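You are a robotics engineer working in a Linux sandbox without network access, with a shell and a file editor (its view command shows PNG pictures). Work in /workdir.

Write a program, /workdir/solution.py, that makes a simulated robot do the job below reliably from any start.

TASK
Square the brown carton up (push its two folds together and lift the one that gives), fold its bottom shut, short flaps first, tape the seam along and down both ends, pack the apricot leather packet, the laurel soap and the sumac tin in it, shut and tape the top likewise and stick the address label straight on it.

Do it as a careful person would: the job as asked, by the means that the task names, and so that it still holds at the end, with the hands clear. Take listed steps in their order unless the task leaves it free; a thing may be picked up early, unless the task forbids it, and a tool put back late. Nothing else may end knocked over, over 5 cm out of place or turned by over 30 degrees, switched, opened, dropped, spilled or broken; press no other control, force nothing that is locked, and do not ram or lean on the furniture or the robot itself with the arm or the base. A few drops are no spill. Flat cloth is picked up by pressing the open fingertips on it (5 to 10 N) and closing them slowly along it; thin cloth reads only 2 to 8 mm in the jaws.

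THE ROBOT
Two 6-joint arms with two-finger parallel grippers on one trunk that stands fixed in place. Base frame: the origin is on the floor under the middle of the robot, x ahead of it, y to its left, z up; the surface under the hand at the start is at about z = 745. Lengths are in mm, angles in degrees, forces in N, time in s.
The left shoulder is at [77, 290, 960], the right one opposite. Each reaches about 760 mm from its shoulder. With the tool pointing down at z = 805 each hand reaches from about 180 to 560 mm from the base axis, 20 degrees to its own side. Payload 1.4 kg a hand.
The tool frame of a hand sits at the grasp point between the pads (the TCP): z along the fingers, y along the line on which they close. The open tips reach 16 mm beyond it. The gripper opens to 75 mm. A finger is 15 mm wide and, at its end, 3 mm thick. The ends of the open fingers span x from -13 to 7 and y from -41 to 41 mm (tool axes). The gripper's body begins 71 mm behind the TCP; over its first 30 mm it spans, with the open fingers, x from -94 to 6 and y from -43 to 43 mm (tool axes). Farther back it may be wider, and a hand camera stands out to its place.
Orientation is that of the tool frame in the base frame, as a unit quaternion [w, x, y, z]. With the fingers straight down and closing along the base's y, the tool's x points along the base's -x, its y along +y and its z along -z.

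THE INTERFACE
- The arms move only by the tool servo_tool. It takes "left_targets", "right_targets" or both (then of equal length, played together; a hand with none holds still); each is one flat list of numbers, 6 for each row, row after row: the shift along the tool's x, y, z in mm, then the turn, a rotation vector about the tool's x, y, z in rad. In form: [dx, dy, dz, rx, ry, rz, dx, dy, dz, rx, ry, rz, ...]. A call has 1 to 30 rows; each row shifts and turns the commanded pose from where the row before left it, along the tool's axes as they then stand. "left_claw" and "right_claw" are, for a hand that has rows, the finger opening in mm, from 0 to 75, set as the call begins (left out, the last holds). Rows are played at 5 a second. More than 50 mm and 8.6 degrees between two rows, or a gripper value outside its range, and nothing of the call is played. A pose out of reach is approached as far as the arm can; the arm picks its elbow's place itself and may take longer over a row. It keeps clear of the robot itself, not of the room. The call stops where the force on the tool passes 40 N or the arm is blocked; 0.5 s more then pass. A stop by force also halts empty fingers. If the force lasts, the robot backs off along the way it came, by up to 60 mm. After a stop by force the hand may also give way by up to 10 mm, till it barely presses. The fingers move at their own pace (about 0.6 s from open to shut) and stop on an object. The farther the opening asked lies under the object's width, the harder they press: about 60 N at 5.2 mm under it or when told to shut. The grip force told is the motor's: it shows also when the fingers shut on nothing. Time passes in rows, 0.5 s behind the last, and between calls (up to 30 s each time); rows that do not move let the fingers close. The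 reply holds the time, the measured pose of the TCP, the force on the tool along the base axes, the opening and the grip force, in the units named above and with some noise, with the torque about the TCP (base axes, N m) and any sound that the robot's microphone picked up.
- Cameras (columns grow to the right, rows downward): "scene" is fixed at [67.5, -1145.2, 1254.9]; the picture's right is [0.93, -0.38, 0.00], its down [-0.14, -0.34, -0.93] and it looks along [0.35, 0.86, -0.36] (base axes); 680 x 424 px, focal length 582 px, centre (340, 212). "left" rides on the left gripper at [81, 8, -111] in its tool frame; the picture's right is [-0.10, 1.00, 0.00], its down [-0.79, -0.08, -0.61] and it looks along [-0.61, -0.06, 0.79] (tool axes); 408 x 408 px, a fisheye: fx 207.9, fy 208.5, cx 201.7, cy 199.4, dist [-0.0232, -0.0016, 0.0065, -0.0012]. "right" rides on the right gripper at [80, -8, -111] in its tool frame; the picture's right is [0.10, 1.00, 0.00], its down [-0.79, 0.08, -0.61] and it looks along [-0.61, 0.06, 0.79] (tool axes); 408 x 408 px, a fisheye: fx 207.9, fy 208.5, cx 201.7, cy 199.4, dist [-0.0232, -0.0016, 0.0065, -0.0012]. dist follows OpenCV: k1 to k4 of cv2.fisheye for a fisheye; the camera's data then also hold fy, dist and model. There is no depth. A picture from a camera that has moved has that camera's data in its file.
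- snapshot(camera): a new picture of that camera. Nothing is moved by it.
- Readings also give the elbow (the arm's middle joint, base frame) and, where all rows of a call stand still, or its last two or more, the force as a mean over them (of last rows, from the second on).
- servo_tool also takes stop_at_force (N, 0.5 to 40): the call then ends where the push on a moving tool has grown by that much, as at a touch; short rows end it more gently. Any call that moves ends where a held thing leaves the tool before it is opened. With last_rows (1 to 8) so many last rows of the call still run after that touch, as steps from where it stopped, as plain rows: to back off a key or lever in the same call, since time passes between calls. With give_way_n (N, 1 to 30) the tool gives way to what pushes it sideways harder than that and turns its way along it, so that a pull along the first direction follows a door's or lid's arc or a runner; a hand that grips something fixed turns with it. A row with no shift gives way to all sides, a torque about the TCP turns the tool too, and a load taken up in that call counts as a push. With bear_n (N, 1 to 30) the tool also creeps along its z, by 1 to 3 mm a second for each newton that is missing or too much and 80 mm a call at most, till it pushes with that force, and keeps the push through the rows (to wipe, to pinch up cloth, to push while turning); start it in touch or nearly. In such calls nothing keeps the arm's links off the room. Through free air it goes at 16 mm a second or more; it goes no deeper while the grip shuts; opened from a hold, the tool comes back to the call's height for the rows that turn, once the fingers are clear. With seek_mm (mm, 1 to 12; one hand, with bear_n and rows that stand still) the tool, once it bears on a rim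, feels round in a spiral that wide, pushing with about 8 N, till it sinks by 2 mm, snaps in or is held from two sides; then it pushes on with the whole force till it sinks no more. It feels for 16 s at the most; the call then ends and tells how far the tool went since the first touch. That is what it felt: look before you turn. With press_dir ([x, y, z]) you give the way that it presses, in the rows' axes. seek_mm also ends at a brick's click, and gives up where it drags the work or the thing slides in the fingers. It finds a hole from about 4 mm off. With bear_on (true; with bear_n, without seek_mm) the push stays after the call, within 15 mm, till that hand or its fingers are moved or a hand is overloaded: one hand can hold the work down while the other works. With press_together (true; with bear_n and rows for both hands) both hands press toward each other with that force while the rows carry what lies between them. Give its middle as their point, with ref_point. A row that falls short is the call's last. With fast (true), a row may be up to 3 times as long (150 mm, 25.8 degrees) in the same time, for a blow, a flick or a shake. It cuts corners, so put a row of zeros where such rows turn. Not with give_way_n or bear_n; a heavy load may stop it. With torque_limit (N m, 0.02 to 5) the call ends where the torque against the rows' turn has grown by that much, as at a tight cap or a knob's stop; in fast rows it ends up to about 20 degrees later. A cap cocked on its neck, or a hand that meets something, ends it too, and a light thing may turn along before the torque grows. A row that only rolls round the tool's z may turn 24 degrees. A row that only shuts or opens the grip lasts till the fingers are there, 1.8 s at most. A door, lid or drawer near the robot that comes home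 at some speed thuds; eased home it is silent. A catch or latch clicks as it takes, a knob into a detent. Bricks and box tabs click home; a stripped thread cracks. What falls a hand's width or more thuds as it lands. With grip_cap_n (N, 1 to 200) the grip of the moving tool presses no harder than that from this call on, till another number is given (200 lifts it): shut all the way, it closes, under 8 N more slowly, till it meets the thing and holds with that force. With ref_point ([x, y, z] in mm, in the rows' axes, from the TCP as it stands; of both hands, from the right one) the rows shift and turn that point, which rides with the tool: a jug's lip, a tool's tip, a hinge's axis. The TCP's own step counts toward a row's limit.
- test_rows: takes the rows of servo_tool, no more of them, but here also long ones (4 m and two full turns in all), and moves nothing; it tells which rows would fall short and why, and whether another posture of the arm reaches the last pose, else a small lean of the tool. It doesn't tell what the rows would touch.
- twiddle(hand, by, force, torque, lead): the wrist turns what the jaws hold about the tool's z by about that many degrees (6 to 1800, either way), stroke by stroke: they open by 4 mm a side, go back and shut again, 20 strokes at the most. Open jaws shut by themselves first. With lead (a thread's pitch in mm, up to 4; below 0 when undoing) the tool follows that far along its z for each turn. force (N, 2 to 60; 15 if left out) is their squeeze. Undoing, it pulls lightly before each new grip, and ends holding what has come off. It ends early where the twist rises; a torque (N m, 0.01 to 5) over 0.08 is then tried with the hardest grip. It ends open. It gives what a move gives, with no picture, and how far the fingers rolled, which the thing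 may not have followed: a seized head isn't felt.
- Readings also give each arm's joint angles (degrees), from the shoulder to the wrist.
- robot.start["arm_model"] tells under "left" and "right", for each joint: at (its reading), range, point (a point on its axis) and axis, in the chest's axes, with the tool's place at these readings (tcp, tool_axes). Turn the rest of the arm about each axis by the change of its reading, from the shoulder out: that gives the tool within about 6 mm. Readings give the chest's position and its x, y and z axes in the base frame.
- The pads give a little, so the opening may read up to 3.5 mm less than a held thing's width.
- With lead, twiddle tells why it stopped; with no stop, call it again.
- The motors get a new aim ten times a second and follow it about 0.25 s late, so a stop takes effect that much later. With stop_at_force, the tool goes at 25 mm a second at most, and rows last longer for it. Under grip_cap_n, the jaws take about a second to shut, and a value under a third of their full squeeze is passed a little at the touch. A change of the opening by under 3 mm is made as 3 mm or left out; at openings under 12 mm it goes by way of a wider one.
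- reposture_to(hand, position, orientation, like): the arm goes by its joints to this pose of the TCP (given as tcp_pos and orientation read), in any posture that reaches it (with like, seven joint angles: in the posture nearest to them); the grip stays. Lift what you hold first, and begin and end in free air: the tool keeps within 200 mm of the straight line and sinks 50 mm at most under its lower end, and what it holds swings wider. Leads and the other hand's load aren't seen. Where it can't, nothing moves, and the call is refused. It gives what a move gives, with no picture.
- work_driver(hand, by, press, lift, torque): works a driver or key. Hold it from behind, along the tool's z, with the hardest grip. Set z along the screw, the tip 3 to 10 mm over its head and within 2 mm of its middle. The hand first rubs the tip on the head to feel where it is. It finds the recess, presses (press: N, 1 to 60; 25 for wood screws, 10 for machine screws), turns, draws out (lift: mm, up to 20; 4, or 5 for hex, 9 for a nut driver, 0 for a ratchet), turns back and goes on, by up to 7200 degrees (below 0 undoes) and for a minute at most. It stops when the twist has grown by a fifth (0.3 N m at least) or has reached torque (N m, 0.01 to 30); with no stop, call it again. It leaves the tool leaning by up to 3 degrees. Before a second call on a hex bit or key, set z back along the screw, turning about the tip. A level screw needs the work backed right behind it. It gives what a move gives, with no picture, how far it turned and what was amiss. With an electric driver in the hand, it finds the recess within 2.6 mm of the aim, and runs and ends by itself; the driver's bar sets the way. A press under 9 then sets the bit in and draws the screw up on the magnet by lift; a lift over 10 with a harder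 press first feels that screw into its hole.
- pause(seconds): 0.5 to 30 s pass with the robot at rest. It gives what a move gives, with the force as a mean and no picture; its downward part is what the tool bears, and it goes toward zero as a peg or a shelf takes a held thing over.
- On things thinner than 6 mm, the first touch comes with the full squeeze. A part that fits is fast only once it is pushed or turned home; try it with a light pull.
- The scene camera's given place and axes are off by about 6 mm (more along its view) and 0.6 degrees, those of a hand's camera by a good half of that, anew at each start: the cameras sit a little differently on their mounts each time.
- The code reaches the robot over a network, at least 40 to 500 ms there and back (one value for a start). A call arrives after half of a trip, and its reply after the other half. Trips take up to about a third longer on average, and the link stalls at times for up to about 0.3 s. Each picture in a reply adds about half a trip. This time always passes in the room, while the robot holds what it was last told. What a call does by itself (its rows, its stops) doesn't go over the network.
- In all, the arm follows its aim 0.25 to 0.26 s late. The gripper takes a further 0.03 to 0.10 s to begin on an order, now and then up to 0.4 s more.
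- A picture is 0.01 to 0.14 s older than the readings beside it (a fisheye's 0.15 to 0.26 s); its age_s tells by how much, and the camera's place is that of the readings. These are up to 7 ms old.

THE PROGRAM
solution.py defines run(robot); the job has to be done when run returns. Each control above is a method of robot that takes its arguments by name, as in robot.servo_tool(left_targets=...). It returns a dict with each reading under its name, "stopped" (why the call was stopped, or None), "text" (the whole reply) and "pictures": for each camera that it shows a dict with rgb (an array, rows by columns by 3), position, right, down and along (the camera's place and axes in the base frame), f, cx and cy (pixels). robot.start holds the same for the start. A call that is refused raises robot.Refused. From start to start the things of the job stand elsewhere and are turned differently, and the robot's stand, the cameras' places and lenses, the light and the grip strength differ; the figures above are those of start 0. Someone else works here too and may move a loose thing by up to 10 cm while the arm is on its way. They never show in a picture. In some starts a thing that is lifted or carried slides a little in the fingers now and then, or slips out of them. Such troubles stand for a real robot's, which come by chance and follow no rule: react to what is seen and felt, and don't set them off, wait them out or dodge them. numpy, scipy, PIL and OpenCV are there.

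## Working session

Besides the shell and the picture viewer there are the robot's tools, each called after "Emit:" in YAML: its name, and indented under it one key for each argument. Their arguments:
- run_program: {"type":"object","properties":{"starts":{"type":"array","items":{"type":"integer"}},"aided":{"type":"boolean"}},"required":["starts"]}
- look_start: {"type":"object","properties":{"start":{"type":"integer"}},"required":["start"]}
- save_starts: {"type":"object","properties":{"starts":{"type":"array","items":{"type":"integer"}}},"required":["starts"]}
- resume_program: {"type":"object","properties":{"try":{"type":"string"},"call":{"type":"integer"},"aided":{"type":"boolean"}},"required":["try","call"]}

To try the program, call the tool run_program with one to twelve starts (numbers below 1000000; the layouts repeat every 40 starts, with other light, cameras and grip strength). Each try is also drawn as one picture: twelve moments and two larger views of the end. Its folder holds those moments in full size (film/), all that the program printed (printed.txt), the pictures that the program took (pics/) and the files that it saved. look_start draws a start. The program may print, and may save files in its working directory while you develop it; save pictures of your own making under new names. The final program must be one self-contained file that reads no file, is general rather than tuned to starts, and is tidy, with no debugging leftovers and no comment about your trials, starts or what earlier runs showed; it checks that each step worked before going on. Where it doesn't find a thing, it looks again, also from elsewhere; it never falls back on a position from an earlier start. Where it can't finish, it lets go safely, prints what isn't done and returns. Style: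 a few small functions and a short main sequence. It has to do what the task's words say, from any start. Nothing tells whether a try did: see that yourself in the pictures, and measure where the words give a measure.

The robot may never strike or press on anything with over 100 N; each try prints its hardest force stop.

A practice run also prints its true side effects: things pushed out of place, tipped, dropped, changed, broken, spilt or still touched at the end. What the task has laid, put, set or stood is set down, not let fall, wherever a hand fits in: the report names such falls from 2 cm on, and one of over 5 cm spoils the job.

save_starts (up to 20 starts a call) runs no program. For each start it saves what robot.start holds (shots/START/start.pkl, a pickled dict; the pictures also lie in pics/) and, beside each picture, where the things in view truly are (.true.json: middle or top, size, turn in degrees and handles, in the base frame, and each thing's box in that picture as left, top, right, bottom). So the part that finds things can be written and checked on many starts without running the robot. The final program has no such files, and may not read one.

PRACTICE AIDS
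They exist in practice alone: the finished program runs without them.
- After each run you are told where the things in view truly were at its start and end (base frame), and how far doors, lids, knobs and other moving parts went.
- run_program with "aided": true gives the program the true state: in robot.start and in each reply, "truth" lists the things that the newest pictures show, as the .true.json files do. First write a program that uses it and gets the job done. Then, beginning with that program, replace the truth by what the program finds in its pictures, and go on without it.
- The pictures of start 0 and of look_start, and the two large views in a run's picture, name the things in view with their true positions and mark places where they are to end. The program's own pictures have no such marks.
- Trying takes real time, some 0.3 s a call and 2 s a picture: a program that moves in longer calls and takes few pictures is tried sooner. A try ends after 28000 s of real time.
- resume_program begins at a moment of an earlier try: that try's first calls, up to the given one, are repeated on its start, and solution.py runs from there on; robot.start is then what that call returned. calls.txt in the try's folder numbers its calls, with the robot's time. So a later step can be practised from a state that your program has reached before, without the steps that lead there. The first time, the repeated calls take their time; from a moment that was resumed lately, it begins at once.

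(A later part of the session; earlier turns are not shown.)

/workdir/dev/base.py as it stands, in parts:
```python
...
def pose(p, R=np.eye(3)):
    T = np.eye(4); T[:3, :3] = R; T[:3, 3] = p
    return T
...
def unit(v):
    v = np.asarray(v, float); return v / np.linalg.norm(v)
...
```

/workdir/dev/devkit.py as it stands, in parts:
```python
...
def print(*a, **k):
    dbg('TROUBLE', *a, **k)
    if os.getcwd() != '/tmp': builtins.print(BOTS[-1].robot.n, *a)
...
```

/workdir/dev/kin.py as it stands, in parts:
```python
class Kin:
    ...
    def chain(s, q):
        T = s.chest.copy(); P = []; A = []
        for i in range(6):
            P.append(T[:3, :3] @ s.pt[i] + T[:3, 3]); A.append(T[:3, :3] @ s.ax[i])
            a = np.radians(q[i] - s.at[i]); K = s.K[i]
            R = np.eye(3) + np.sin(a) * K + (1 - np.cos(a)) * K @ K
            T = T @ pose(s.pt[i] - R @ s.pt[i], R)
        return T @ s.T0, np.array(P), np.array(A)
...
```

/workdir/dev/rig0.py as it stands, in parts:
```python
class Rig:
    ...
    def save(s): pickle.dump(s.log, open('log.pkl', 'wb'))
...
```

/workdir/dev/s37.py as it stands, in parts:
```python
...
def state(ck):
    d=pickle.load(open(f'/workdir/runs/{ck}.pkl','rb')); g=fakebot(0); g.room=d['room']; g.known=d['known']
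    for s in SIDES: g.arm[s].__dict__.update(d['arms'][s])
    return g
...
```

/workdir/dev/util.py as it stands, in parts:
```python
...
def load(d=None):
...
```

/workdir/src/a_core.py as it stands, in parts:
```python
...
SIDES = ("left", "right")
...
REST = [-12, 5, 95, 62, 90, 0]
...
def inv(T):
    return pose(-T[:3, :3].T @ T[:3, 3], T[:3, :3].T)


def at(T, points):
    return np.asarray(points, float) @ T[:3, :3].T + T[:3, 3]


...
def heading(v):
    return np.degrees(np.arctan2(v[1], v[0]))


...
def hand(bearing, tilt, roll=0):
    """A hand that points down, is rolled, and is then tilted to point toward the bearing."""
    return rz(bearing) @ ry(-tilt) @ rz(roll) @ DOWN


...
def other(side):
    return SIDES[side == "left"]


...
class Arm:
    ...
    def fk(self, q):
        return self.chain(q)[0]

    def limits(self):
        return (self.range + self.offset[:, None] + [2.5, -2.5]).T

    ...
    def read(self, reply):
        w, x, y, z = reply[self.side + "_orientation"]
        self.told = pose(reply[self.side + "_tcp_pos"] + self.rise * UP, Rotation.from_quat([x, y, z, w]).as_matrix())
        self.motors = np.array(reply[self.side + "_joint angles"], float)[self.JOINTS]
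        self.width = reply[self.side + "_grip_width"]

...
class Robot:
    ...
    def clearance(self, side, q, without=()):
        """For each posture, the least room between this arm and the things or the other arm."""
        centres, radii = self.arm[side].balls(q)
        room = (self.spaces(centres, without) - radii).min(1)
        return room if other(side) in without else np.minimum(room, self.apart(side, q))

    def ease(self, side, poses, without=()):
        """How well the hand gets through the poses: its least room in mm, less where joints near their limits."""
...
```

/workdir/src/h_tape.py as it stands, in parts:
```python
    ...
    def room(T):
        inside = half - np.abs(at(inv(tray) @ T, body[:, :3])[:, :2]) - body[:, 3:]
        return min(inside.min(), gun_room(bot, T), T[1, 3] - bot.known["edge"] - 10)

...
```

```bash
cd /workdir; sed -n 1975,2302p solution.py
```

```text
    if bot.known["box"][2, 2] < 0.5:
        raise Trouble("the carton does not stand upright")


# ---------------------------------------------------------------- packing

# For each item: its hand, the turns to grip it at, its way in, and the hand's pitch and slant in the carton.
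# The hand just fits between the short flaps; the way is x above the flaps, between them and at the bottom, and y.
PACKING = {"packet": ("left", (0, 180), (8, 4, 0, -37), 0, -18),
           "soap": ("right", (0, 180, 90, 270), (8, 4, -4, 30), 0, 14),
           "tin": ("right", (0, 25, -25, 50, -50), (68, 59, 59, 30), 34, 14)}


def around(p, R):
    """The pose of a hand that has the point p between its pads."""
    return pose(p - R @ [-3, 0, 8], R)


def grip_for(bot, name):
    side, turns, _, pitch, _ = PACKING[name]
    T = bot.known[name] if name != "tin" else pose(bot.known[name][:3, 3])

    def ways():
        for slant, askew, tilt, about in itertools.product((0, 10, -10), (0, 18, -18), (pitch, 10, 20, 30), turns):
            grip = around(at(T, [0, 0, 17 + abs(slant) / 2]), T[:3, :3] @ rz(about + askew) @ rx(slant) @ hand(0, tilt))
            yield [grip, back(grip, 50), back(grip, 100)]

    return bot.choose(side, ways(), (name, *TRAYS, "table"), enough=10)[0]


def pick(bot, side, name):
    """Takes an item, after making sure from just above it that it still lies there."""
    see(bot, side, name)
    for _ in range(4):
        before = bot.known[name]
        bot.go(side, back(grip_for(bot, name), 100), 75, hold=2)
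        T, score, quality = find([bot.look(side)], name, near=before[:2, 3], reach=(100, 100))
        if score > 0.6 and quality > 0.4 and gap(before, T)[0] < 13 or gap(before, see(bot, side, name))[0] < 12:
            break
    grip = grip_for(bot, name)
    bot.go(side, back(grip, 80))
    bot.settle(side, back(grip, 45))
    bot.move(**{side: grip}, speed=60, hold=1)
    width = bot.grip(side, 0, 8, grip_cap_n=30)
    if width < 25:
        raise Dropped(f"the {name} is not between the fingers")
    del bot.room[name]
    bot.arm[side].carry(name, 0.8, load=[(x, 0, 8, 27) for x in ((-32, 0, 32) if name == "packet" else (0,))])
    bot.move(**{side: back(grip, 100)}, speed=80, hold=1)
    if bot.arm[side].width < 25:
        raise Dropped(f"the {name} has not come up with the hand")


def way_in(bot, name):
    """Poses that lead an item from above the flaps down to its place."""
    side, _, (high, low, end, y), pitch, slant = PACKING[name]
    B = bot.known["box"]

    def ways():
        R, tipping = B[:3, :3] @ rx(slant) @ hand(0, pitch), rz(bot.arm[side].bearing(B[:3, 3])) @ [0, -1, 0]
        for lean in range(0, 41, 8):
            yield [around(at(B, [x, y * aside, z]), turn(tipping, lean * part) @ R) for x, aside, z, part in (
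                (high, 0.6, 185, 1), (high, 0.7, 120, 0.5), (high, 0.8, 55, 0.05), (low, 0.9, 5, 0), (end, 1, -25, 0))]

    return bot.choose(side, ways(), ("carton", "table"), enough=30)


def put_in(bot, side, name, way):
    bot.go(side, way[0])
    bot.move(**{side: way[1:]}, speed=70, hold=1)
    bot.arm[side].carry()
    bot.move(**{side: shifted(way[-1], -12 * UP)}, speed=25, hold=2)
    if bot.arm[side].width < 25:
        raise Dropped(f"the {name} is no longer between the fingers")
    bot.grip(side, min(bot.arm[side].width + 11, 75), 5, grip_cap_n=200)
    bot.move(**{side: way[::-1]}, speed=80, hold=2)


def lies_inside(bot, side, name):
    """Looks into the carton from where the hand is."""
    B, (z, patches, yaws, _) = bot.known["box"], THINGS[name]
    score, T = spot([bot.look(side)], TABLE + z + 2, patches, yaws, near=B[:2, 3], reach=(130, 110))
    return score > 0.35 and (np.abs(at(inv(B), T[:3, 3])[:2]) < [100, 65]).all()


def pack_item(bot, name):
    """Brings an item into the carton; if it slips out of the fingers, looks where it fell and takes it again."""
    side = PACKING[name][0]
    bot.go(other(side), REST)
    way = way_in(bot, name)
    for _ in range(5):
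        if name not in bot.room:
            bot.go(side, way[0], 60, hold=2)
            if lies_inside(bot, side, name):
                return
            note(bot, name, bot.known[name])
        try:
            pick(bot, side, name)
            put_in(bot, side, name, way)
        except Dropped as trouble:
            print(trouble)
            bot.arm[side].carry()
            bot.known[name] = pose([*bot.arm[side].true()[:2, 3], TABLE])
            bot.move(**{side: shifted(bot.arm[side].goal, 40 * UP)}, grip_cap_n=200)
    raise Trouble(f"the {name} keeps slipping out of the fingers")


def pack(bot):
    for name in ITEMS:
        if name not in bot.known["packed"]:
            pack_item(bot, name)
            bot.known["packed"].append(name)
    see_box(bot)


# ---------------------------------------------------------------- the label

SHEET = [lying(0, 0, 0, 62, 100, 0)]
# The pinches that let the left hand lay the label along the seam: the hand's angle to the label's length, and its roll.
PINCHES = [(-65, -90), (80, 90), (-80, -90), (-45, -90), (65, 90), (95, 90), (-40, 90), (-20, -90), (0, -90),
           (110, 90), (-92, -90), (122, 90), (-101, -90)]


def dipped(T, angle):
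    """The pose of a level hand, one finger above the other, with its fingers pointing down by the angle."""
    return tip(at(T, [-1, 0, 16]), turn(np.cross(UP, T[:3, 2]), angle) @ T[:3, :3])


def take_label(bot):
    """Pinches the corner of the label's free end and peels it off."""
    def ways():
        for dip, (about, roll) in itertools.product((15, 25, 35, 45, 55), PINCHES):
            corner = [np.clip(about / 3, -14, 14), np.interp(abs(about), [20, 45], [-34, -38]), 0]
            grip = dipped(tip(at(L, corner), L[:3, :3] @ hand(90 + about, 90, roll)), dip)
            way_in = unit(L[:3, 1] * 1.5 + grip[:3, 2] * [1, 1, 0] * (abs(about) < 100))
            yield [shifted(grip, -32 * way_in), grip, shifted(grip, L[:3, :3] @ [0, -25, 65])]

    bot.go("right", REST)
    see(bot, "left", "label")
    L = bot.known["label"] @ pose([0, 0, 78])
    bot.grip("left", 48)
    bot.room["label"] = [block(L @ pose([0, 37, -36]), 120, 110, 75)]
    before, grip, after = bot.choose("left", ways(), enough=8)
    bot.go("left", before)
    bot.settle("left", before)
    bot.move(left=grip, speed=30, hold=2)
    if np.linalg.norm(error(bot.arm["left"])) > 9:
        raise Trouble("the fingers do not get round the label")
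    bot.grip("left", 0, 6)
    bot.move(left=after, speed=25)
    held = bot.known["held"] = inv(tip(at(grip, [-1, 0, 16]), axes(grip[:3, 2] * [1, 1, 0], grip[:3, 0]))) @ L
    bot.arm["left"].carry("label", load=[(*at(held, [x, y, 0]), 18) for x in (-17, 17) for y in (-35, 0, 35)])


def whiteness(views, T):
    """How much of a label at T looks white in the best of the views."""
    plans = [plan_view([view], T, range(-24, 25, 4), range(-40, 41, 4)) for view in views]
    return colours(np.array(plans))["white"].mean((1, 2)).max()


def lay_label(bot):
    """Holds the label over the left flap, sees with the other camera how it lies, and lowers it square to the seam."""
    def hands(dip):
        B = bot.known["box"]
        T = max((B @ pose([0, 39, 60], rz(about)) @ inv(held) for about in (90, -90)),
                key=lambda T: T[:3, 2] @ B[:3, :2] @ [0.4, -1])
        rise = 80 * rz(heading(T[:3, 2])) @ [1 - np.cos(np.radians(dip)), 0, np.sin(np.radians(dip))]
        return [shifted(dipped(T, dip), by) for by in (rise + 30 * UP, rise, 12 * UP)]

    left, held = bot.arm["left"], bot.known["held"]
    load, left.load = left.load, []
    way = bot.choose("left", map(hands, (16, 22, 30, 10)), enough=5, least=-5)
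    dip = np.degrees(np.arcsin(-way[0][2, 2]))
    left.load = load
    bot.go("left", way[0])
    left.load = []
    bot.settle("left", way[0])
    views = [peek(bot, "right", at(bot.known["box"], [0, 20, 60]), 230, rolls) for rolls in ((50, 30), (-50, -30))]
    B = locate(views, bot.known["box"], faces(np.eye(4), SHUT, SHUT, bot.known["corner"]))[0]
    note_box(bot, B, SHUT)
    seen = locate(views, left.true() @ held, SHEET, (6, 6, 5, 6))[0]
    if whiteness(views, seen) < 0.3:
        left.carry()
        raise Trouble("the label is not in the hand")
    off = inv(left.true() @ held) @ seen
    held = held @ pose([off[0, 3], 0, 0], rz(heading(off[:3, 0])))
    way = hands(dip)
    bot.settle("left", way[0])
    bot.move(left=way[1], speed=25, hold=1)
    bot.move(left=shifted(way[2], -12 * UP), speed=15, hold=2)
    return at(inv(B), at(way[2], [-1, 0, 16]))


def on_label(bot, x, z, turns=(20, 20, -20)):
    B = bot.known["box"]
    return tip(at(B, [x, 39, z]), B[:3, :3] @ hand(*turns), x=4)


def hand_over(bot, x):
    """Presses the label down at its free end, and takes the left hand off the other."""
    left, right = bot.arm["left"], bot.arm["right"]
    bot.grip("right", 0)
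    above, down = bot.choose("right", ([on_label(bot, x, z, (bearing, tilt, roll)) for z in (100, 60)]
                                       for tilt in (20, 32, 44) for bearing in (20, 55, 90) for roll in (0, -45, 45)),
                             ("carton",), enough=25)
    bot.go("right", above)
    right.carry(contact=(4, 0, 16))
    bot.move(right=down, speed=30)
    bot.move(right=down, right_push=-6 * UP, hold=2)
    bot.grip("left", 10)
    left.carry()
    out = left.goal[:3, 3] - 35 * unit(left.goal[:3, 2] * [1, 1, 0])
    ways = ([pose(out, rz(swing) @ left.goal[:3, :3])] for swing in (0, 12, -12, 24))
    bot.move(left=bot.choose("left", ways, ("carton",), enough=5, least=-50), speed=20)
    bot.move(right=down, right_push=0 * UP, hold=1)
    bot.move(right=above, speed=40)
    bot.move(left=bot.choose("left", ([shifted(left.goal, [x, 0, 25])] for x in (0, -15, -30)), enough=3, least=-50))


def smooth_label(bot, x):
    """Strokes the label flat from the end that is stuck."""
    way = np.sign(x)
    bot.meet(REST, on_label(bot, x, 95), (None, 36))
    bot.move(right=on_label(bot, x, 60), speed=30)
    bot.move(right=on_label(bot, x, 59), right_push=-6 * UP, hold=1)
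    for width, xs in ((36, (-48,)), (50, (48,)), (14, (-48, 48))):
        bot.move(right=[on_label(bot, x * way, 59) for x in xs], right_claw=width, speed=35)
    bot.move(right=on_label(bot, 48 * way, 62), right_push=0 * UP, hold=1)
    bot.move(right=on_label(bot, 48 * way, 110))
    bot.arm["right"].carry()


def see_label(bot):
    """Where the label sticks, in the carton's frame, or None."""
    views, B = see_box(bot), bot.known["box"]
    L = locate(views, B @ pose([0, 39, 59], rz(90)), SHEET, (8, 8, 5, 1))[0]
    return inv(B) @ L if whiteness(views, L) > 0.45 else None


def stick_label(bot):
    if bot.arm["left"].thing == "label" or not bot.tries or see_label(bot) is None:
        if bot.arm["left"].thing != "label":
            take_label(bot)
        bot.known["free end"] = -30 * np.sign(lay_label(bot)[0])
        hand_over(bot, bot.known["free end"])
    smooth_label(bot, bot.known["free end"])
    L = see_label(bot)
    if L is None:
        raise Trouble("the label is not on the carton")
    if abs(wrap(heading(L[:3, 1]), 180)) > 8:
        print("Not done: the label does not sit straight")


# ---------------------------------------------------------------- the job

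STEPS = {
    "looking over the table": (survey, make_room, rack_gun),
    "squaring the carton up": (hook_flap, lift_wall, push_folds, stand_up),
    "folding its bottom shut": (fold_short, fold_long),
    "taping its bottom": (tape,),
    "turning it over": (lay_on_end, set_upright),
    "packing it": (pack,),
    "folding its top shut": (fold_short, fold_long),
    "taping its top": (tape,),
    "sticking the label on": (stick_label,),
}
TIDYING = {
    "clearing the trays' places": (put_gun, push_carton_aside),
    "putting the tape gun back": (return_gun,),
    "putting the trays back": (return_trays,),
}


def free_hand(bot, side):
    """Stops pushing, puts down what the hand holds (but for the gun and the label) and draws the hand back."""
    arm = bot.arm[side]
    bot.move(**{side: arm.true(), side + "_push": 0 * UP}, stop_at_force=40)
    if arm.thing == "gun":
        roller = at(arm.goal, arm.contact)
        out = shifted(arm.goal, 15 * unit(roller - bot.known.get("box", arm.goal)[:3, 3]))
        bot.move(right=[out, shifted(out, np.clip(TABLE + 270 - roller[2], 0, 150) * UP)], stop_at_force=40)
        return
    if arm.thing != "label":
        if arm.weight:
            bot.move(**{side: shifted(arm.goal, (TABLE + 20 - arm.goal[2, 3]) * UP)}, speed=25, stop_at_force=8)
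        if arm.thing or 1.5 < arm.width < 30:
            bot.grip(side, min(arm.width + 20, 75), grip_cap_n=200)
        arm.carry()
    ways = ([shifted(back(arm.goal, out), up * UP)] for out, up in ((70, 0), (50, 50), (0, 70), (30, 0)))
    bot.move(**{side: bot.choose(side, ways, least=-30)}, speed=50, stop_at_force=25)


def park(bot, side):
    if side == "right":
        put_gun(bot)
    bot.go(side, REST)


def retreat(bot):
    """Gets both hands clear of the work; one may have to wait for the other."""
    for action, side in itertools.product((free_hand, park, park), SIDES[::-1]):
        with contextlib.suppress(Trouble, bot.robot.Refused):
            action(bot, side)


def persist(bot, action):
    """Does one action, which checks its own result; after a failure, looks at the carton anew and tries again."""
    for bot.tries in range(4):
        try:
            if bot.tries and "corner" in bot.known:
                see_box(bot, bend=10) if "box" in bot.known else see_tube(bot)
            action(bot)
            return True
        except (Trouble, bot.robot.Refused) as trouble:
            print(f"{action.__name__}: {trouble}")
            retreat(bot)
    return False


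def run(robot):
    bot, missing = Robot(robot), []
    for name, actions in STEPS.items():
        if missing or not all(persist(bot, action) for action in actions):
            missing.append(name)
    missing += [name for name, actions in TIDYING.items() if not all(persist(bot, action) for action in actions)]
    retreat(bot)
    print("Not done: " + "; ".join(missing) if missing else "Done.")
```

```bash
cd /workdir; grep -n -A22 "def inspect" dev/*.py | cut -d- -f3- | head -40; grep -n -A16 "def best_view" dev/devkit.py | cut -d- -f2-; grep -n -A10 "^def ortho" dev/*.py | head -14 | cut -c1-220; cat runs/092_start1006/pics/827_right.json | head -c 600
```

```text
dev/devkit.py:133:def inspect(g):
    """pictures of both end walls and the top"""
    B = g.known['box']; g.go('left', REST)
    for side, p, n in (('right', [-114, 0, 10], -B[:3, 0]), ('right', [114, 0, 10], B[:3, 0]), ('right', [0, 0, 59], UP)):
        try: g.go(side, best_view(g, side, at(B, p), n), hold=2); g.look(side).tag = 'inspect'
        except Trouble as e: dbg(e)
    dbg([t for t in g.robot.last.get('truth') or [] if 'address' in t['name']])
import builtins
_LOG = []
def dbg(*a, **k):
    if os.getcwd() == '/tmp': return builtins.print(*a, **k)
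    if not _LOG: _LOG.append(open('dev.txt', 'w'))
    builtins.print(*a, **k, file=_LOG[0], flush=True)
def print(*a, **k):
    dbg('TROUBLE', *a, **k)
    if os.getcwd() != '/tmp': builtins.print(BOTS[-1].robot.n, *a)
BOTS = []

dev/e32.py:1:def inspect(g):
    B = g.known['box']; g.go('right', REST)
    for p, n in (((-113, 0, 30), (-1, 0, 0)), ((0, 0, 59), (0, 0, 1)), ((113, 0, 30), (1, 0, 0))):
        g.go('left', best_view(g, 'left', at(B, p), B[:3, :3] @ n), hold=3); g.look('left')
def run(robot): stages(robot, stand_up, fold_short, fold_long, take_gun, tape, put_gun, inspect, ck='045_start14/ck_push_folds')

dev/e34.py:1:def inspect(g):
    B = g.known['box']; g.go('right', REST)
    for p, n in (((-113, 0, 30), (-1, 0, 0)), ((0, 0, 59), (0, 0, 1)), ((113, 0, 30), (1, 0, 0))):
        g.go('left', best_view(g, 'left', at(B, p), B[:3, :3] @ n), hold=3); g.look('left')
    snap(g, 'end')
_hd = hold_down
def hold_down(g, *a):
    _hd(g, *a); B = g.known['box']; L = g.arm['left']; p = L.push.copy()
    for f in (0, 3.5, -3.5, 0) * (a[0] < 0):
        g.move(left=L.goal, left_push=p + f * B[:3, 0], hold=3); print('hold', f, at(inv(B) @ L.true(), L.contact), L.felt() @ B[:3, :3])
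def regrip(g): held, pts = g.known['gripped']; g.known['gripped'] = held, at(inv(held), pts); check_gun(g)
def run(robot): stages(robot, regrip, tape, put_gun, inspect, ck='067_start14/ck_take_gun')
122:def best_view(g, side, p, normal, n=6000):
    """a posture whose camera sees the point p on a surface with this normal"""
    arm = g.arm[side]; lo, hi = arm.limits(); rng = np.random.default_rng(0); sgn = 1 if side == 'left' else -1
    def score(q):
        F = arm.chain(q)[0]; eye = F[:, :3, :3] @ [81, 8 * sgn, -111] + F[:, :3, 3]; d = p - eye; dist = np.linalg.norm(d, axis=1); d /= dist[:, None]
        loc = np.einsum('nij,ni->nj', F[:, :3, :3], d); off = np.degrees(np.arccos(loc @ unit([-.2, 0, .98])))
        return np.minimum(-(d @ normal), .8) / np.maximum(dist, 150) * 200 - np.maximum(off - 18, 0) * .02 - np.maximum(30 - g.clearance(side, q), 0) * .05
    q = rng.uniform(np.maximum(lo + 6, [-60, -50, 25, -80, 0, -115]), np.minimum(hi - 6, [80, 80, 160, 85, 180, 115]), (n, 6)); s = np.concatenate([score(p) for p in np.array_split(q, 60)])
    for sc in (10, 6, 3, 2):
        q = np.clip(np.repeat(q[np.argsort(-s)[:10]], 100, 0) + rng.normal(0, sc, (1000, 6)), np.maximum(lo + 6, [-90, -90, 25, -90, -90, -115]), hi - 6); s = np.concatenate([score(p) for p in np.array_split(q, 10)])
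    dbg('view score', s.max().round(2), q[s.argmax()].round()); return q[s.argmax()]
def inspect(g):
    """pictures of both end walls and the top"""
    B = g.known['box']; g.go('left', REST)
    for side, p, n in (('right', [-114, 0, 10], -B[:3, 0]), ('right', [114, 0, 10], B[:3, 0]), ('right', [0, 0, 59], UP)):
        try: g.go(side, best_view(g, side, at(B, p), n), hold=2); g.look(side).tag = 'inspect'
        except Trouble as e: dbg(e)
dev/util.py:38:def ortho(v,B,x0,x1,y0,y1,z,res=.5,step=20):
dev/util.py-39-    X,Y=np.meshgrid(np.arange(x0,x1,res),np.arange(y1,y0,-res))
dev/util.py-40-    im=cv2.remap(np.ascontiguousarray(v.rgb[:,:,::-1]),v.pixels(at(B,np.dstack([X,Y,X*0+z]))).astype(np.float32),None,cv2.INTER_CUBIC)
dev/util.py-41-    for x in range(int(np.ceil(x0/step))*step,x1,step):
dev/util.py-42-        for y in range(int(np.ceil(y0/step))*step,y1,step): cv2.circle(im,(int((x-x0)/res),int((y1-y)/res)),2 if x%100==0 and y%100==0 else 1,(255,255,0),-1)
dev/util.py-43-        cv2.putText(im,str(x),(int((x-x0)/res)-10,10),0,.35,(255,255,255))
dev/util.py-44-    for y in range(int(np.ceil(y0/step))*step,y1,step): cv2.putText(im,str(y),(0,int((y1-y)/res)+4),0,.35,(255,255,255))
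dev/util.py-45-    return im
dev/util.py-46-def save(im,n='a'): cv2.imwrite(f'/workdir/v/{n}.png',im)
dev/util.py-47-def sheet(d=None,n=4,crop=(100,60,560,424),f=.8,sel=None,name='a'):
dev/util.py-48-    V,_,_=load(d);ims=[]
{"position": [383.6, -469.5, 999.4], "right": [0.9472, 0.3208, 0.0033], "down": [0.2624, -0.7806, 0.5672], "along": [0.1845, -0.5364, -0.8236], "f": 207.9, "cx": 201.7, "cy": 199.4, "fy": 208.5, "dist": [-0.0232, -0.0016, 0.0065, -0.0012], "model": "fisheye", "age_s": 0.223}
```

```bash
cd /workdir; cat > dev/chk.py <<'P'
"""Sheets from an unaided run's own pictures: chk.py RUN what"""
import glob,sys,re,json,numpy as np
from PIL import Image, ImageDraw
def shots(r):
    calls=[l.split() for l in open(r+'/calls.txt') if re.match(r'\d+ ',l)]
    pics=[p for p in sorted(glob.glob(r+'/pics/*.png'),key=lambda p:int(p.split('/')[-1].split('_')[0])) if not p.split('/')[-1].startswith('000')]
    sn=[int(c[0]) for c in calls if c[3]=='snapshot']; pauses=[int(c[0]) for c in calls if c[3]=='pause']
    assert len(sn)==len(pics),(len(sn),len(pics))
    return list(zip(sn,pics)),pauses
def packed(r):
    S,P=shots(r); k=int(np.argmax(np.diff(P)))+1
    return [p for n,p in S if n<P[k]][-4:]
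if __name__=='__main__':
    runs=sorted(glob.glob(f'/workdir/runs/{sys.argv[1]}_*')); W=270
    out=Image.new('RGB',(6*W,(len(runs)+2)//3*W))
    for i,r in enumerate(runs):
        ps=packed(r)
        for j,p in enumerate((ps[0],ps[3])):
            im=Image.open(p).convert('RGB').crop((67,0,337,270)); ImageDraw.Draw(im).text((4,4),r.split('start')[1],fill='yellow'); out.paste(im,((i%3*2+j)*W,i//3*W))
    out.save('/workdir/v/a.png')
P
python3 dev/chk.py 092
```

```text
(no output)
```

View /workdir/v/a.png

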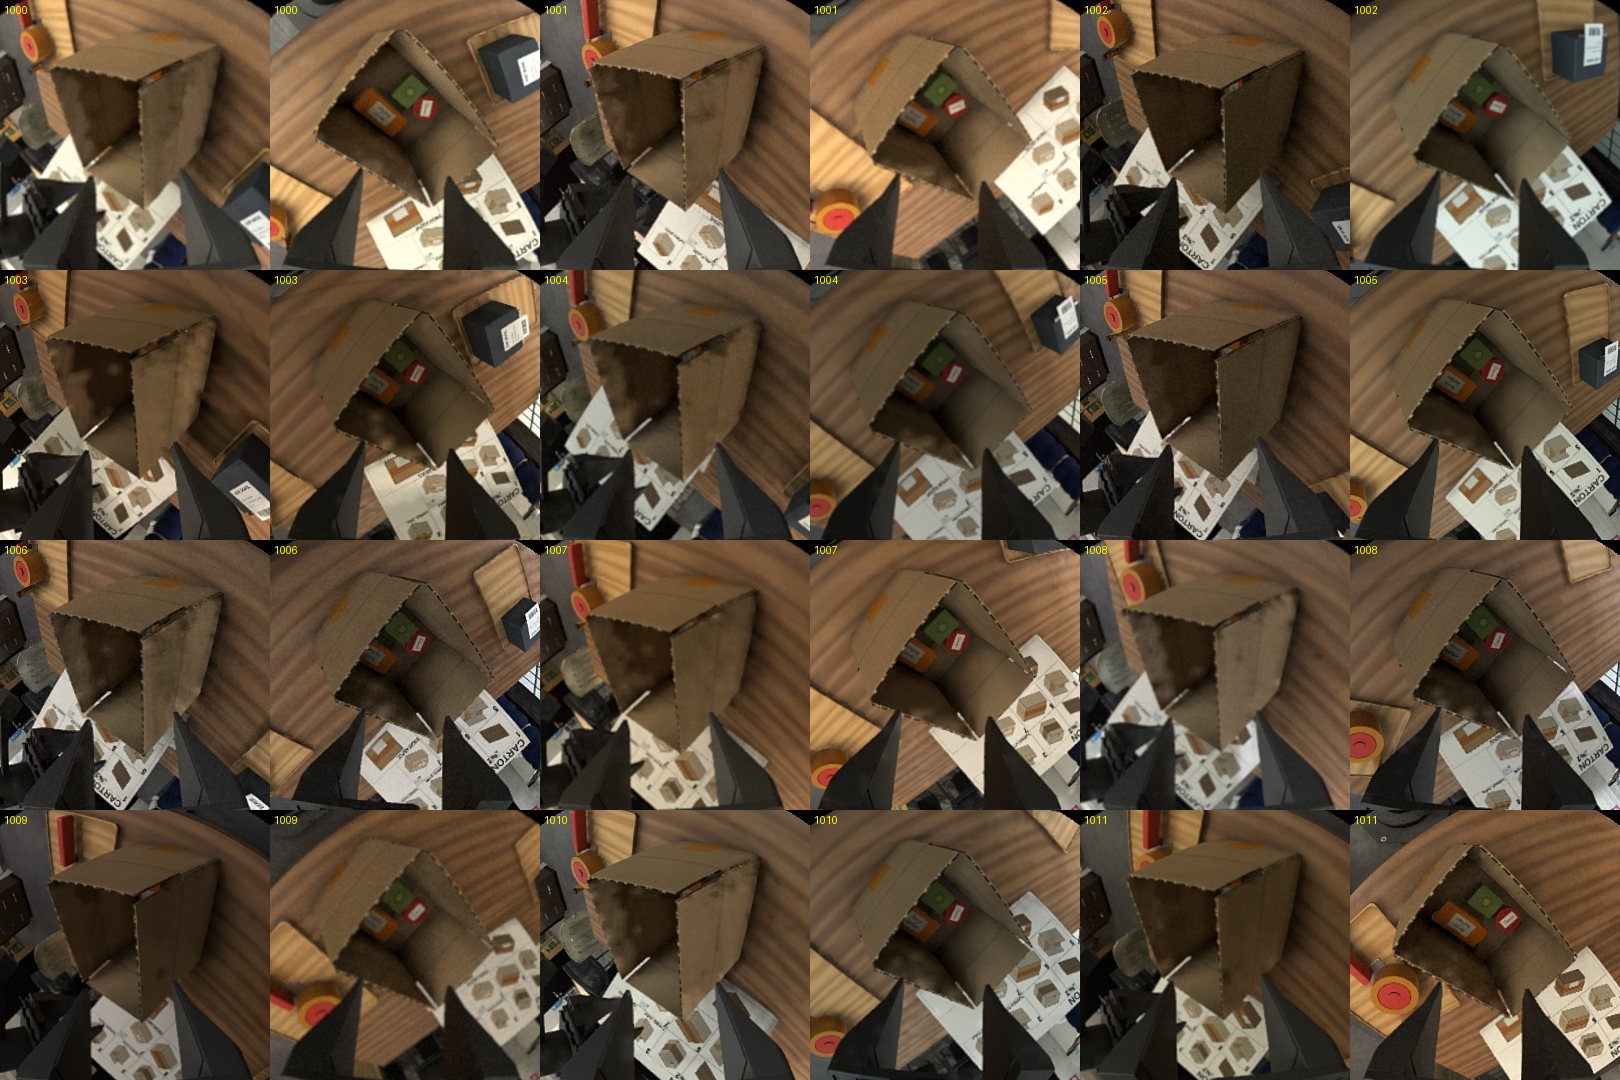

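```bash
cd /workdir; ls runs/*/log.pkl 2>/dev/null | tail -5; cat dev/s37.py | head -30; grep -h "view score" runs/091_start42/dev.txt runs/091_start261/dev.txt runs/090_start121/dev.txt; cat > dev/ed.py <<'P'
def sub(path,*pairs):
    s=open(path).read()
    for a,b in pairs:
        assert s.count(a)==1,(s.count(a),a)
        s=s.replace(a,b)
    open(path,'w').write(s)
P
```

```text
runs/082_start23/log.pkl
runs/082_start3/log.pkl
runs/082_start7/log.pkl
runs/085_start66/log.pkl
runs/085_start77/log.pkl
from util import *
def state(ck):
    d=pickle.load(open(f'/workdir/runs/{ck}.pkl','rb')); g=fakebot(0); g.room=d['room']; g.known=d['known']
    for s in SIDES: g.arm[s].__dict__.update(d['arms'][s])
    return g
if __name__=='__main__':
  for st in (0,6,27,19):
    g=state(f'078_start{st}/ck_lay_out'); C=g.known['carton']; a=g.arm['right']; a.width=28
    for z in (45,12,-2):
        q=g.posture('right',at_edge(C,-143,z)); c,r=a.balls(q); d=g.spaces(c,[n for n in g.room if n!='trunk'])[0]-r; k=d.argmin()
        print(st,z,q.round(),k,len(r),c[0,k].round(),r[k],d[k].round())
view score 1.07 [ 61.   9. 166. -67. 110. -39.]
view score 0.08 [  32.   53.   46.   59.   77. -105.]
view score 1.07 [32. 38. 73. 35. 93.  7.]
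view score 0.78 [ 56.  -5. 141.  14. 117.  92.]
view score 0.29 [  28.   65.   42.   48.   17. -104.]
view score 1.07 [  48.   42.   66.   67.   60. -111.]
view score 1.07 [ 66.   9. 149. -39. 113. -31.]
view score 0.22 [  24.   65.   25.   72.   51. -110.]
view score 1.07 [ 39.  46.  56.  49.  81. -20.]
```

```bash
cd /workdir/dev; sed -n 1,37p util.py | cut -c1-220; cat > s42.py <<'P'
from s37 import *
for f in sorted(glob.glob('/workdir/runs/08[2-9]_*/log.pkl')+glob.glob('/workdir/runs/09*/log.pkl')):
    r=f.split('/')[-2]; V,arms,_=load(r); print(r,len(V),sum(getattr(v,'tag','')=='inspect' for v in V))
for r in sorted(glob.glob('/workdir/runs/09[01]_*')):
    r=r.split('/')[-1]; o=[]
    for ck in ('ck_9_tape','ck_15_tape'):
        try: g=state(r+'/'+ck)
        except Exception: continue
        B=g.known['box']; S=g.room['stand'][0][0]@pose([-80,0,-150]); o+=[B[:3,3].round(),round(heading(B[:3,0]))]
    print(r,*o,S[:2,3].round(),round(heading(S[:3,0])))
P
python3 s42.py
```

```text
import sys,json,glob,os
for _f in sorted(glob.glob('/workdir/src/[a-y]_*.py')): exec(compile(open(_f).read(),_f,'exec'))
import pickle,traceback
dbg=print
np.set_printoptions(precision=1, suppress=True, linewidth=200)
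def start(st): return pickle.load(open(f'/workdir/shots/{st%40}/start.pkl','rb'))
def truth(st):
    T={}
    for c in ('scene','left','right'):
        for t in json.load(open(f'/workdir/shots/{st%40}/pics/000_{c}.true.json'))['things']: T[t['name']]=t
    return T
def line(im,v,A,B,f=1,col=(0,255,0)):
    uv=(v.pixels(np.linspace(A,B,20))+.5)*f-.5
    cv2.polylines(im,[np.round(np.clip(uv,-5000,5000)*16).astype(np.int32)],False,col,1,cv2.LINE_AA,4)
def big(v,f): return cv2.resize(v.rgb[:,:,::-1],None,fx=f,fy=f,interpolation=cv2.INTER_CUBIC if f>=1 else cv2.INTER_AREA)
def grid(ims,n):
    h=max(i.shape[0] for i in ims); w=max(i.shape[1] for i in ims)
    ims=[cv2.copyMakeBorder(i,0,h-i.shape[0],0,w-i.shape[1],0) for i in ims]
    while len(ims)%n: ims.append(ims[0]*0)
    return np.vstack([np.hstack(ims[i:i+n]) for i in range(0,len(ims),n)])
def lastrun(k=-1): return sorted(glob.glob('/workdir/runs/*_start*'),key=lambda s:(int(s.split('/')[-1].split('_')[0]),os.path.getmtime(s)))[k]
def fix_arm(a):
    a.twist = np.zeros((6, 4, 4)); a.twist[:, :3, :3] = np.cross(np.eye(3), a.axis[:, None]); a.twist[:, :3, 3] = np.cross(a.point, a.axis)
    a.load = getattr(a, 'load', []); a.rise = getattr(a, 'rise', 0.); a.tint = getattr(a, 'tint', np.array([.24, .36, 4.58]))
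def fakebot(st=14):
    return Robot(type('S',(),dict(start=start(st))))
def load(d=None):
    d=d or lastrun()
    if not d.startswith('/'): d=sorted(glob.glob('/workdir/runs/'+d+'*'))[0]
    L=pickle.load(open(d+'/log.pkl','rb'));arms={}
    for s in SIDES: arms[s]=Arm.__new__(Arm);arms[s].__dict__.update(L['arms'][s]);fix_arm(arms[s])
    V=[]
    for x in L['views']:
        v=View.__new__(View);v.__dict__.update(x);v.arm=arms.get(x['arm']);v.balls=getattr(v,'balls',[]);v.covered=getattr(v,'covered',[]);V.append(v)
    return V,arms,L['log']
def label(im,t):
    im=np.ascontiguousarray(im);cv2.putText(im,str(t),(4,16),0,.55,(0,0,0),3);cv2.putText(im,str(t),(4,16),0,.55,(0,255,255),1);return im
082_start0 35 0
082_start18 57 0
082_start23 30 0
082_start3 50 0
082_start7 42 0
085_start66 54 0
085_start77 66 0
090_start105 [384. -71. 876.] 12 [434. -62. 801.] 14 [670. -72.] -12
090_start113 [387. -72. 878.] 13 [429. -65. 803.] 14 [ 658. -138.] 0
090_start120 [385. -61. 879.] 13 [423. -61. 804.] 14 [670. -90.] 0
090_start121 [383. -70. 877.] 13 [430. -63. 802.] 14 [622. 196.] 12
090_start128 [386. -81. 876.] 12 [642. -33.] -6
090_start132 [387. -67. 879.] 15 [427. -72. 804.] 16 [650. -98.] 0
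090_start169 [390. -66. 878.] 12 [427. -64. 804.] 15 [706. 123.] -6
090_start171 [384. -79. 877.] 12 [429. -63. 801.] 14 [694. -16.] 12
090_start186 [386. -71. 877.] 13 [432. -68. 802.] 15 [678. -77.] -6
090_start197 [384. -75. 878.] 13 [432. -63. 804.] 15 [702. 163.] -6
090_start221 [390. -75. 878.] 12 [437. -64. 803.] 16 [678. 114.] 0
090_start86 [382. -80. 875.] 12 [437. -67. 802.] 15 [ 614. -128.] 12
091_start118 [382. -74. 878.] 13 [429. -67. 803.] 15 [ 654. -194.] 0
091_start130 [387. -74. 877.] 12 [433. -60. 802.] 16 [586.  29.] 6
091_start168 [384. -76. 876.] 12 [435. -70. 801.] 14 [642. -37.] -6
091_start261 [393. -73. 878.] 14 [432. -65. 803.] 16 [678. 118.] 0
091_start42 [382. -73. 877.] 13 [427. -67. 802.] 15 [ 618. -179.] 6
091_start44 [381. -73. 877.] 13 [434. -68. 802.] 15 [ 642. -239.] 6
091_start45 [382. -77. 878.] 13 [428. -67. 802.] 14 [ 682. -128.] 12
091_start56 [388. -75. 877.] 12 [425. -69. 802.] 14 [670.   9.] 6
091_start58 [383. -73. 878.] 12 [426. -66. 803.] 15 [ 658. -127.] 6
091_start59 [381. -70. 879.] 12 [429. -68. 804.] 15 [662.  47.] -6
091_start67 [389. -75. 877.] 12 [435. -67. 802.] 14 [694.  11.] -6
091_start93 [379. -75. 877.] 12 [433. -64. 800.] 15 [ 626. -205.] -6
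```

```bash
cd /workdir/dev; cat > s42.py <<'P'
from s37 import *
def best(g,side,end):
    B=g.known['box']; p=at(B,[end*114,0,30]); nrm=end*B[:3,0]; arm=g.arm[side]; lo,hi=arm.limits(); rng=np.random.default_rng(0); arm.width=0
    g.arm[other(side)].q=np.array(REST,float)
    def score(q):
        F=arm.chain(q)[0]; eye=F[:,:3,:3]@[81,0,-111]+F[:,:3,3]; d=p-eye; dist=np.linalg.norm(d,axis=1); d/=dist[:,None]
        loc=np.einsum('nij,ni->nj',F[:,:3,:3],d); off=np.degrees(np.arccos(loc@unit([-.61,0,.79])))
        hid=np.maximum(-np.degrees(np.arctan2(loc[:,0],loc[:,2]))-20-40*abs(loc[:,1]),0)
        return np.minimum(-(d@nrm),.8)/np.maximum(dist,170)*200-np.maximum(off-44,0)*.04-hid*.04-np.maximum(30-g.clearance(side,q),0)*.05
    L,H=np.maximum(lo+8,[-60,-30,28,-80,0,-115]),hi-8
    q=rng.uniform(L,H,(6000,6)); s=np.concatenate([score(p_) for p_ in np.array_split(q,60)])
    for sc in (15,10,6,4,3,2,1):
        q=np.clip(np.repeat(q[np.argsort(-s)[:10]],100,0)+rng.normal(0,sc,(1000,6)),L,H); s=np.concatenate([score(p_) for p_ in np.array_split(q,10)])
    q=q[s.argmax()]; T=inv(B)@arm.fk(q); z=T[:3,2]; b=heading(z); t=np.degrees(np.arccos(-z[2])); r=heading((hand(b,t).T@T[:3,:3])[:,0])
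    return round(s.max(),2),q.round(),at(T,[81,0,-111]).round(),round(b),round(t),round(-r)
for r in ('091_start42','091_start130','090_start86','091_start67'):
    for ck in ('ck_9_tape','ck_15_tape'):
        for side in SIDES: print(r[9:],ck[3:5],side[0],*best(state(r+'/'+ck),side,1))
P
time python3 s42.py
```

```text
42 9_ l 0.94 [ 28.  42.  73.  21.  20. -85.] [199.  45.  75.] -117 76 -41
42 9_ r 0.94 [ 21.  63.  33.  71.  18. -95.] [193. -58.  39.] 94 72 19
42 15 l 0.93 [ 16.  63.  85. -67.  15. -38.] [247. 103.  34.] -107 92 -46
42 15 r 0.45 [  41.   69.   28.   63.   90. -108.] [175.  21. 175.] 26 20 107
130 9_ l 0.94 [ 32.  43.  72.  16.  29. -82.] [197.  33.  81.] -110 71 -45
130 9_ r 0.82 [ 27.  57.  38.  63.  45. -87.] [185. -56.  76.] 85 49 26
130 15 l 0.42 [ 30.  38.  95.  -1.  42. -92.] [156.  73. 113.] -103 64 -59
130 15 r 0.27 [  36.   45.   79.   16.   76. -105.] [148. -32. 167.] 41 43 89
86 9_ l 0.94 [ 31.  47.  65.  33.  16. -89.] [181.  28.  63.] -124 77 -36
86 9_ r 0.94 [ 20.  63.  35.  75.  15. -98.] [181. -50.  35.] 96 75 16
86 15 l 0.56 [ 13.  49. 102. -40.  20. -86.] [240. 168.  67.] -99 83 -66
86 15 r 0.28 [  37.   61.   34.   67.   78. -105.] [154. -10. 192.] 56 21 73
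67 9_ l 0.94 [ 23.  48.  65.  14.  16. -78.] [248.  67.  83.] -112 80 -42
67 9_ r 0.94 [ 17.  46.  73.  17.  14. -92.] [226. -76.  61.] 85 80 47
67 15 l 0.94 [ 19.  59.  71.  -7.  15. -84.] [252.  81.  70.] -110 82 -52
67 15 r 0.9 [  25.   72.   31.   52.   46. -103.] [212. -60.  87.] 77 50 48
real	1m5.952s
user	0m57.704s
sys	0m8.183s
```

```bash
cd /workdir/dev; cat > s42.py <<'P'
from s37 import *
G=[]
for r in sorted(glob.glob('/workdir/runs/09[01]_*')+glob.glob('/workdir/runs/089_*')):
    for ck in ('ck_9_tape','ck_15_tape'):
        try: g=state(r.split('/')[-1]+'/'+ck)
        except Exception: continue
        g.arm['right'].q=np.array(REST,float); g.name=r.split('start')[1]+ck[2:5]; G.append(g)
print(len(G))
for end in (1,-1):
  res=[]
  for d,y,z,b,t,ro in itertools.product((90,65,45),(110,170),(110,150),(-100,-80) if end>0 else (-70,-40),(70,55) if end>0 else (45,25),(-55,-35) if end>0 else (0,35)):
    R=hand(b,t,ro); eye=np.array([end*(114+d),y,z]); T=pose(eye-R@[81,8,-111],R); loc=unit([end*114,0,30]-eye)@R
    off=np.degrees(np.arccos(loc@unit([-.61,0,.79]))); hid=-np.degrees(np.arctan2(loc[0],loc[2]))
    if off>47 or hid>20: continue
    e=np.array([g.ease('left',[g.known['box']@T]) for g in G]); res.append((-(e>25).sum(),-d,y,z,b,t,ro,round(off),round(hid),e.min().round(),G[e.argmin()].name))
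  for d in (90,65,45):
    for x in [x for x in sorted(res) if x[1]==-d][:4]: print(end,*x)
P
time python3 s42.py
```

```text
69
1 -68 -90 170 110 -100 70 -35 34 7 3.0 130_15
1 -68 -90 170 150 -100 55 -35 30 10 11.0 130_15
1 -68 -90 170 150 -100 70 -55 37 5 11.0 130_15
1 -68 -90 170 150 -100 70 -35 44 -2 11.0 130_15
1 -69 -65 170 110 -100 70 -35 37 2 27.0 130_15
1 -69 -65 170 150 -100 55 -35 32 6 35.0 130_15
1 -69 -65 170 150 -100 70 -55 41 0 35.0 130_15
1 -69 -65 170 150 -100 70 -35 46 -6 35.0 130_15
1 -69 -45 110 150 -100 55 -35 43 -4 27.0 86_15
1 -69 -45 110 150 -80 55 -35 44 1 27.0 86_15
1 -69 -45 170 110 -100 70 -35 39 -1 42.0 118_9_
1 -69 -45 170 110 -80 70 -35 36 8 38.0 86_15
-1 -69 -90 110 150 -70 45 0 37 3 50.0 72_15
-1 -69 -90 110 150 -70 45 35 28 11 35.0 118_9_
-1 -69 -90 110 150 -40 45 0 34 4 50.0 72_15
-1 -69 -90 110 150 -40 45 35 40 -1 37.0 118_15
-1 -69 -65 110 150 -70 45 0 37 1 57.0 70_9_
-1 -69 -65 110 150 -70 45 35 33 5 35.0 118_15
-1 -69 -65 110 150 -40 45 0 40 0 57.0 70_9_
-1 -69 -65 110 150 -40 45 35 47 -8 37.0 118_15
-1 -69 -45 110 150 -70 45 0 38 0 57.0 70_9_
-1 -69 -45 110 150 -70 45 35 37 1 35.0 118_15
-1 -69 -45 110 150 -40 45 0 45 -4 57.0 70_9_
-1 -69 -45 170 150 -70 45 0 27 11 57.0 171_15
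real	0m19.279s
user	0m19.260s
sys	0m0.166s
```

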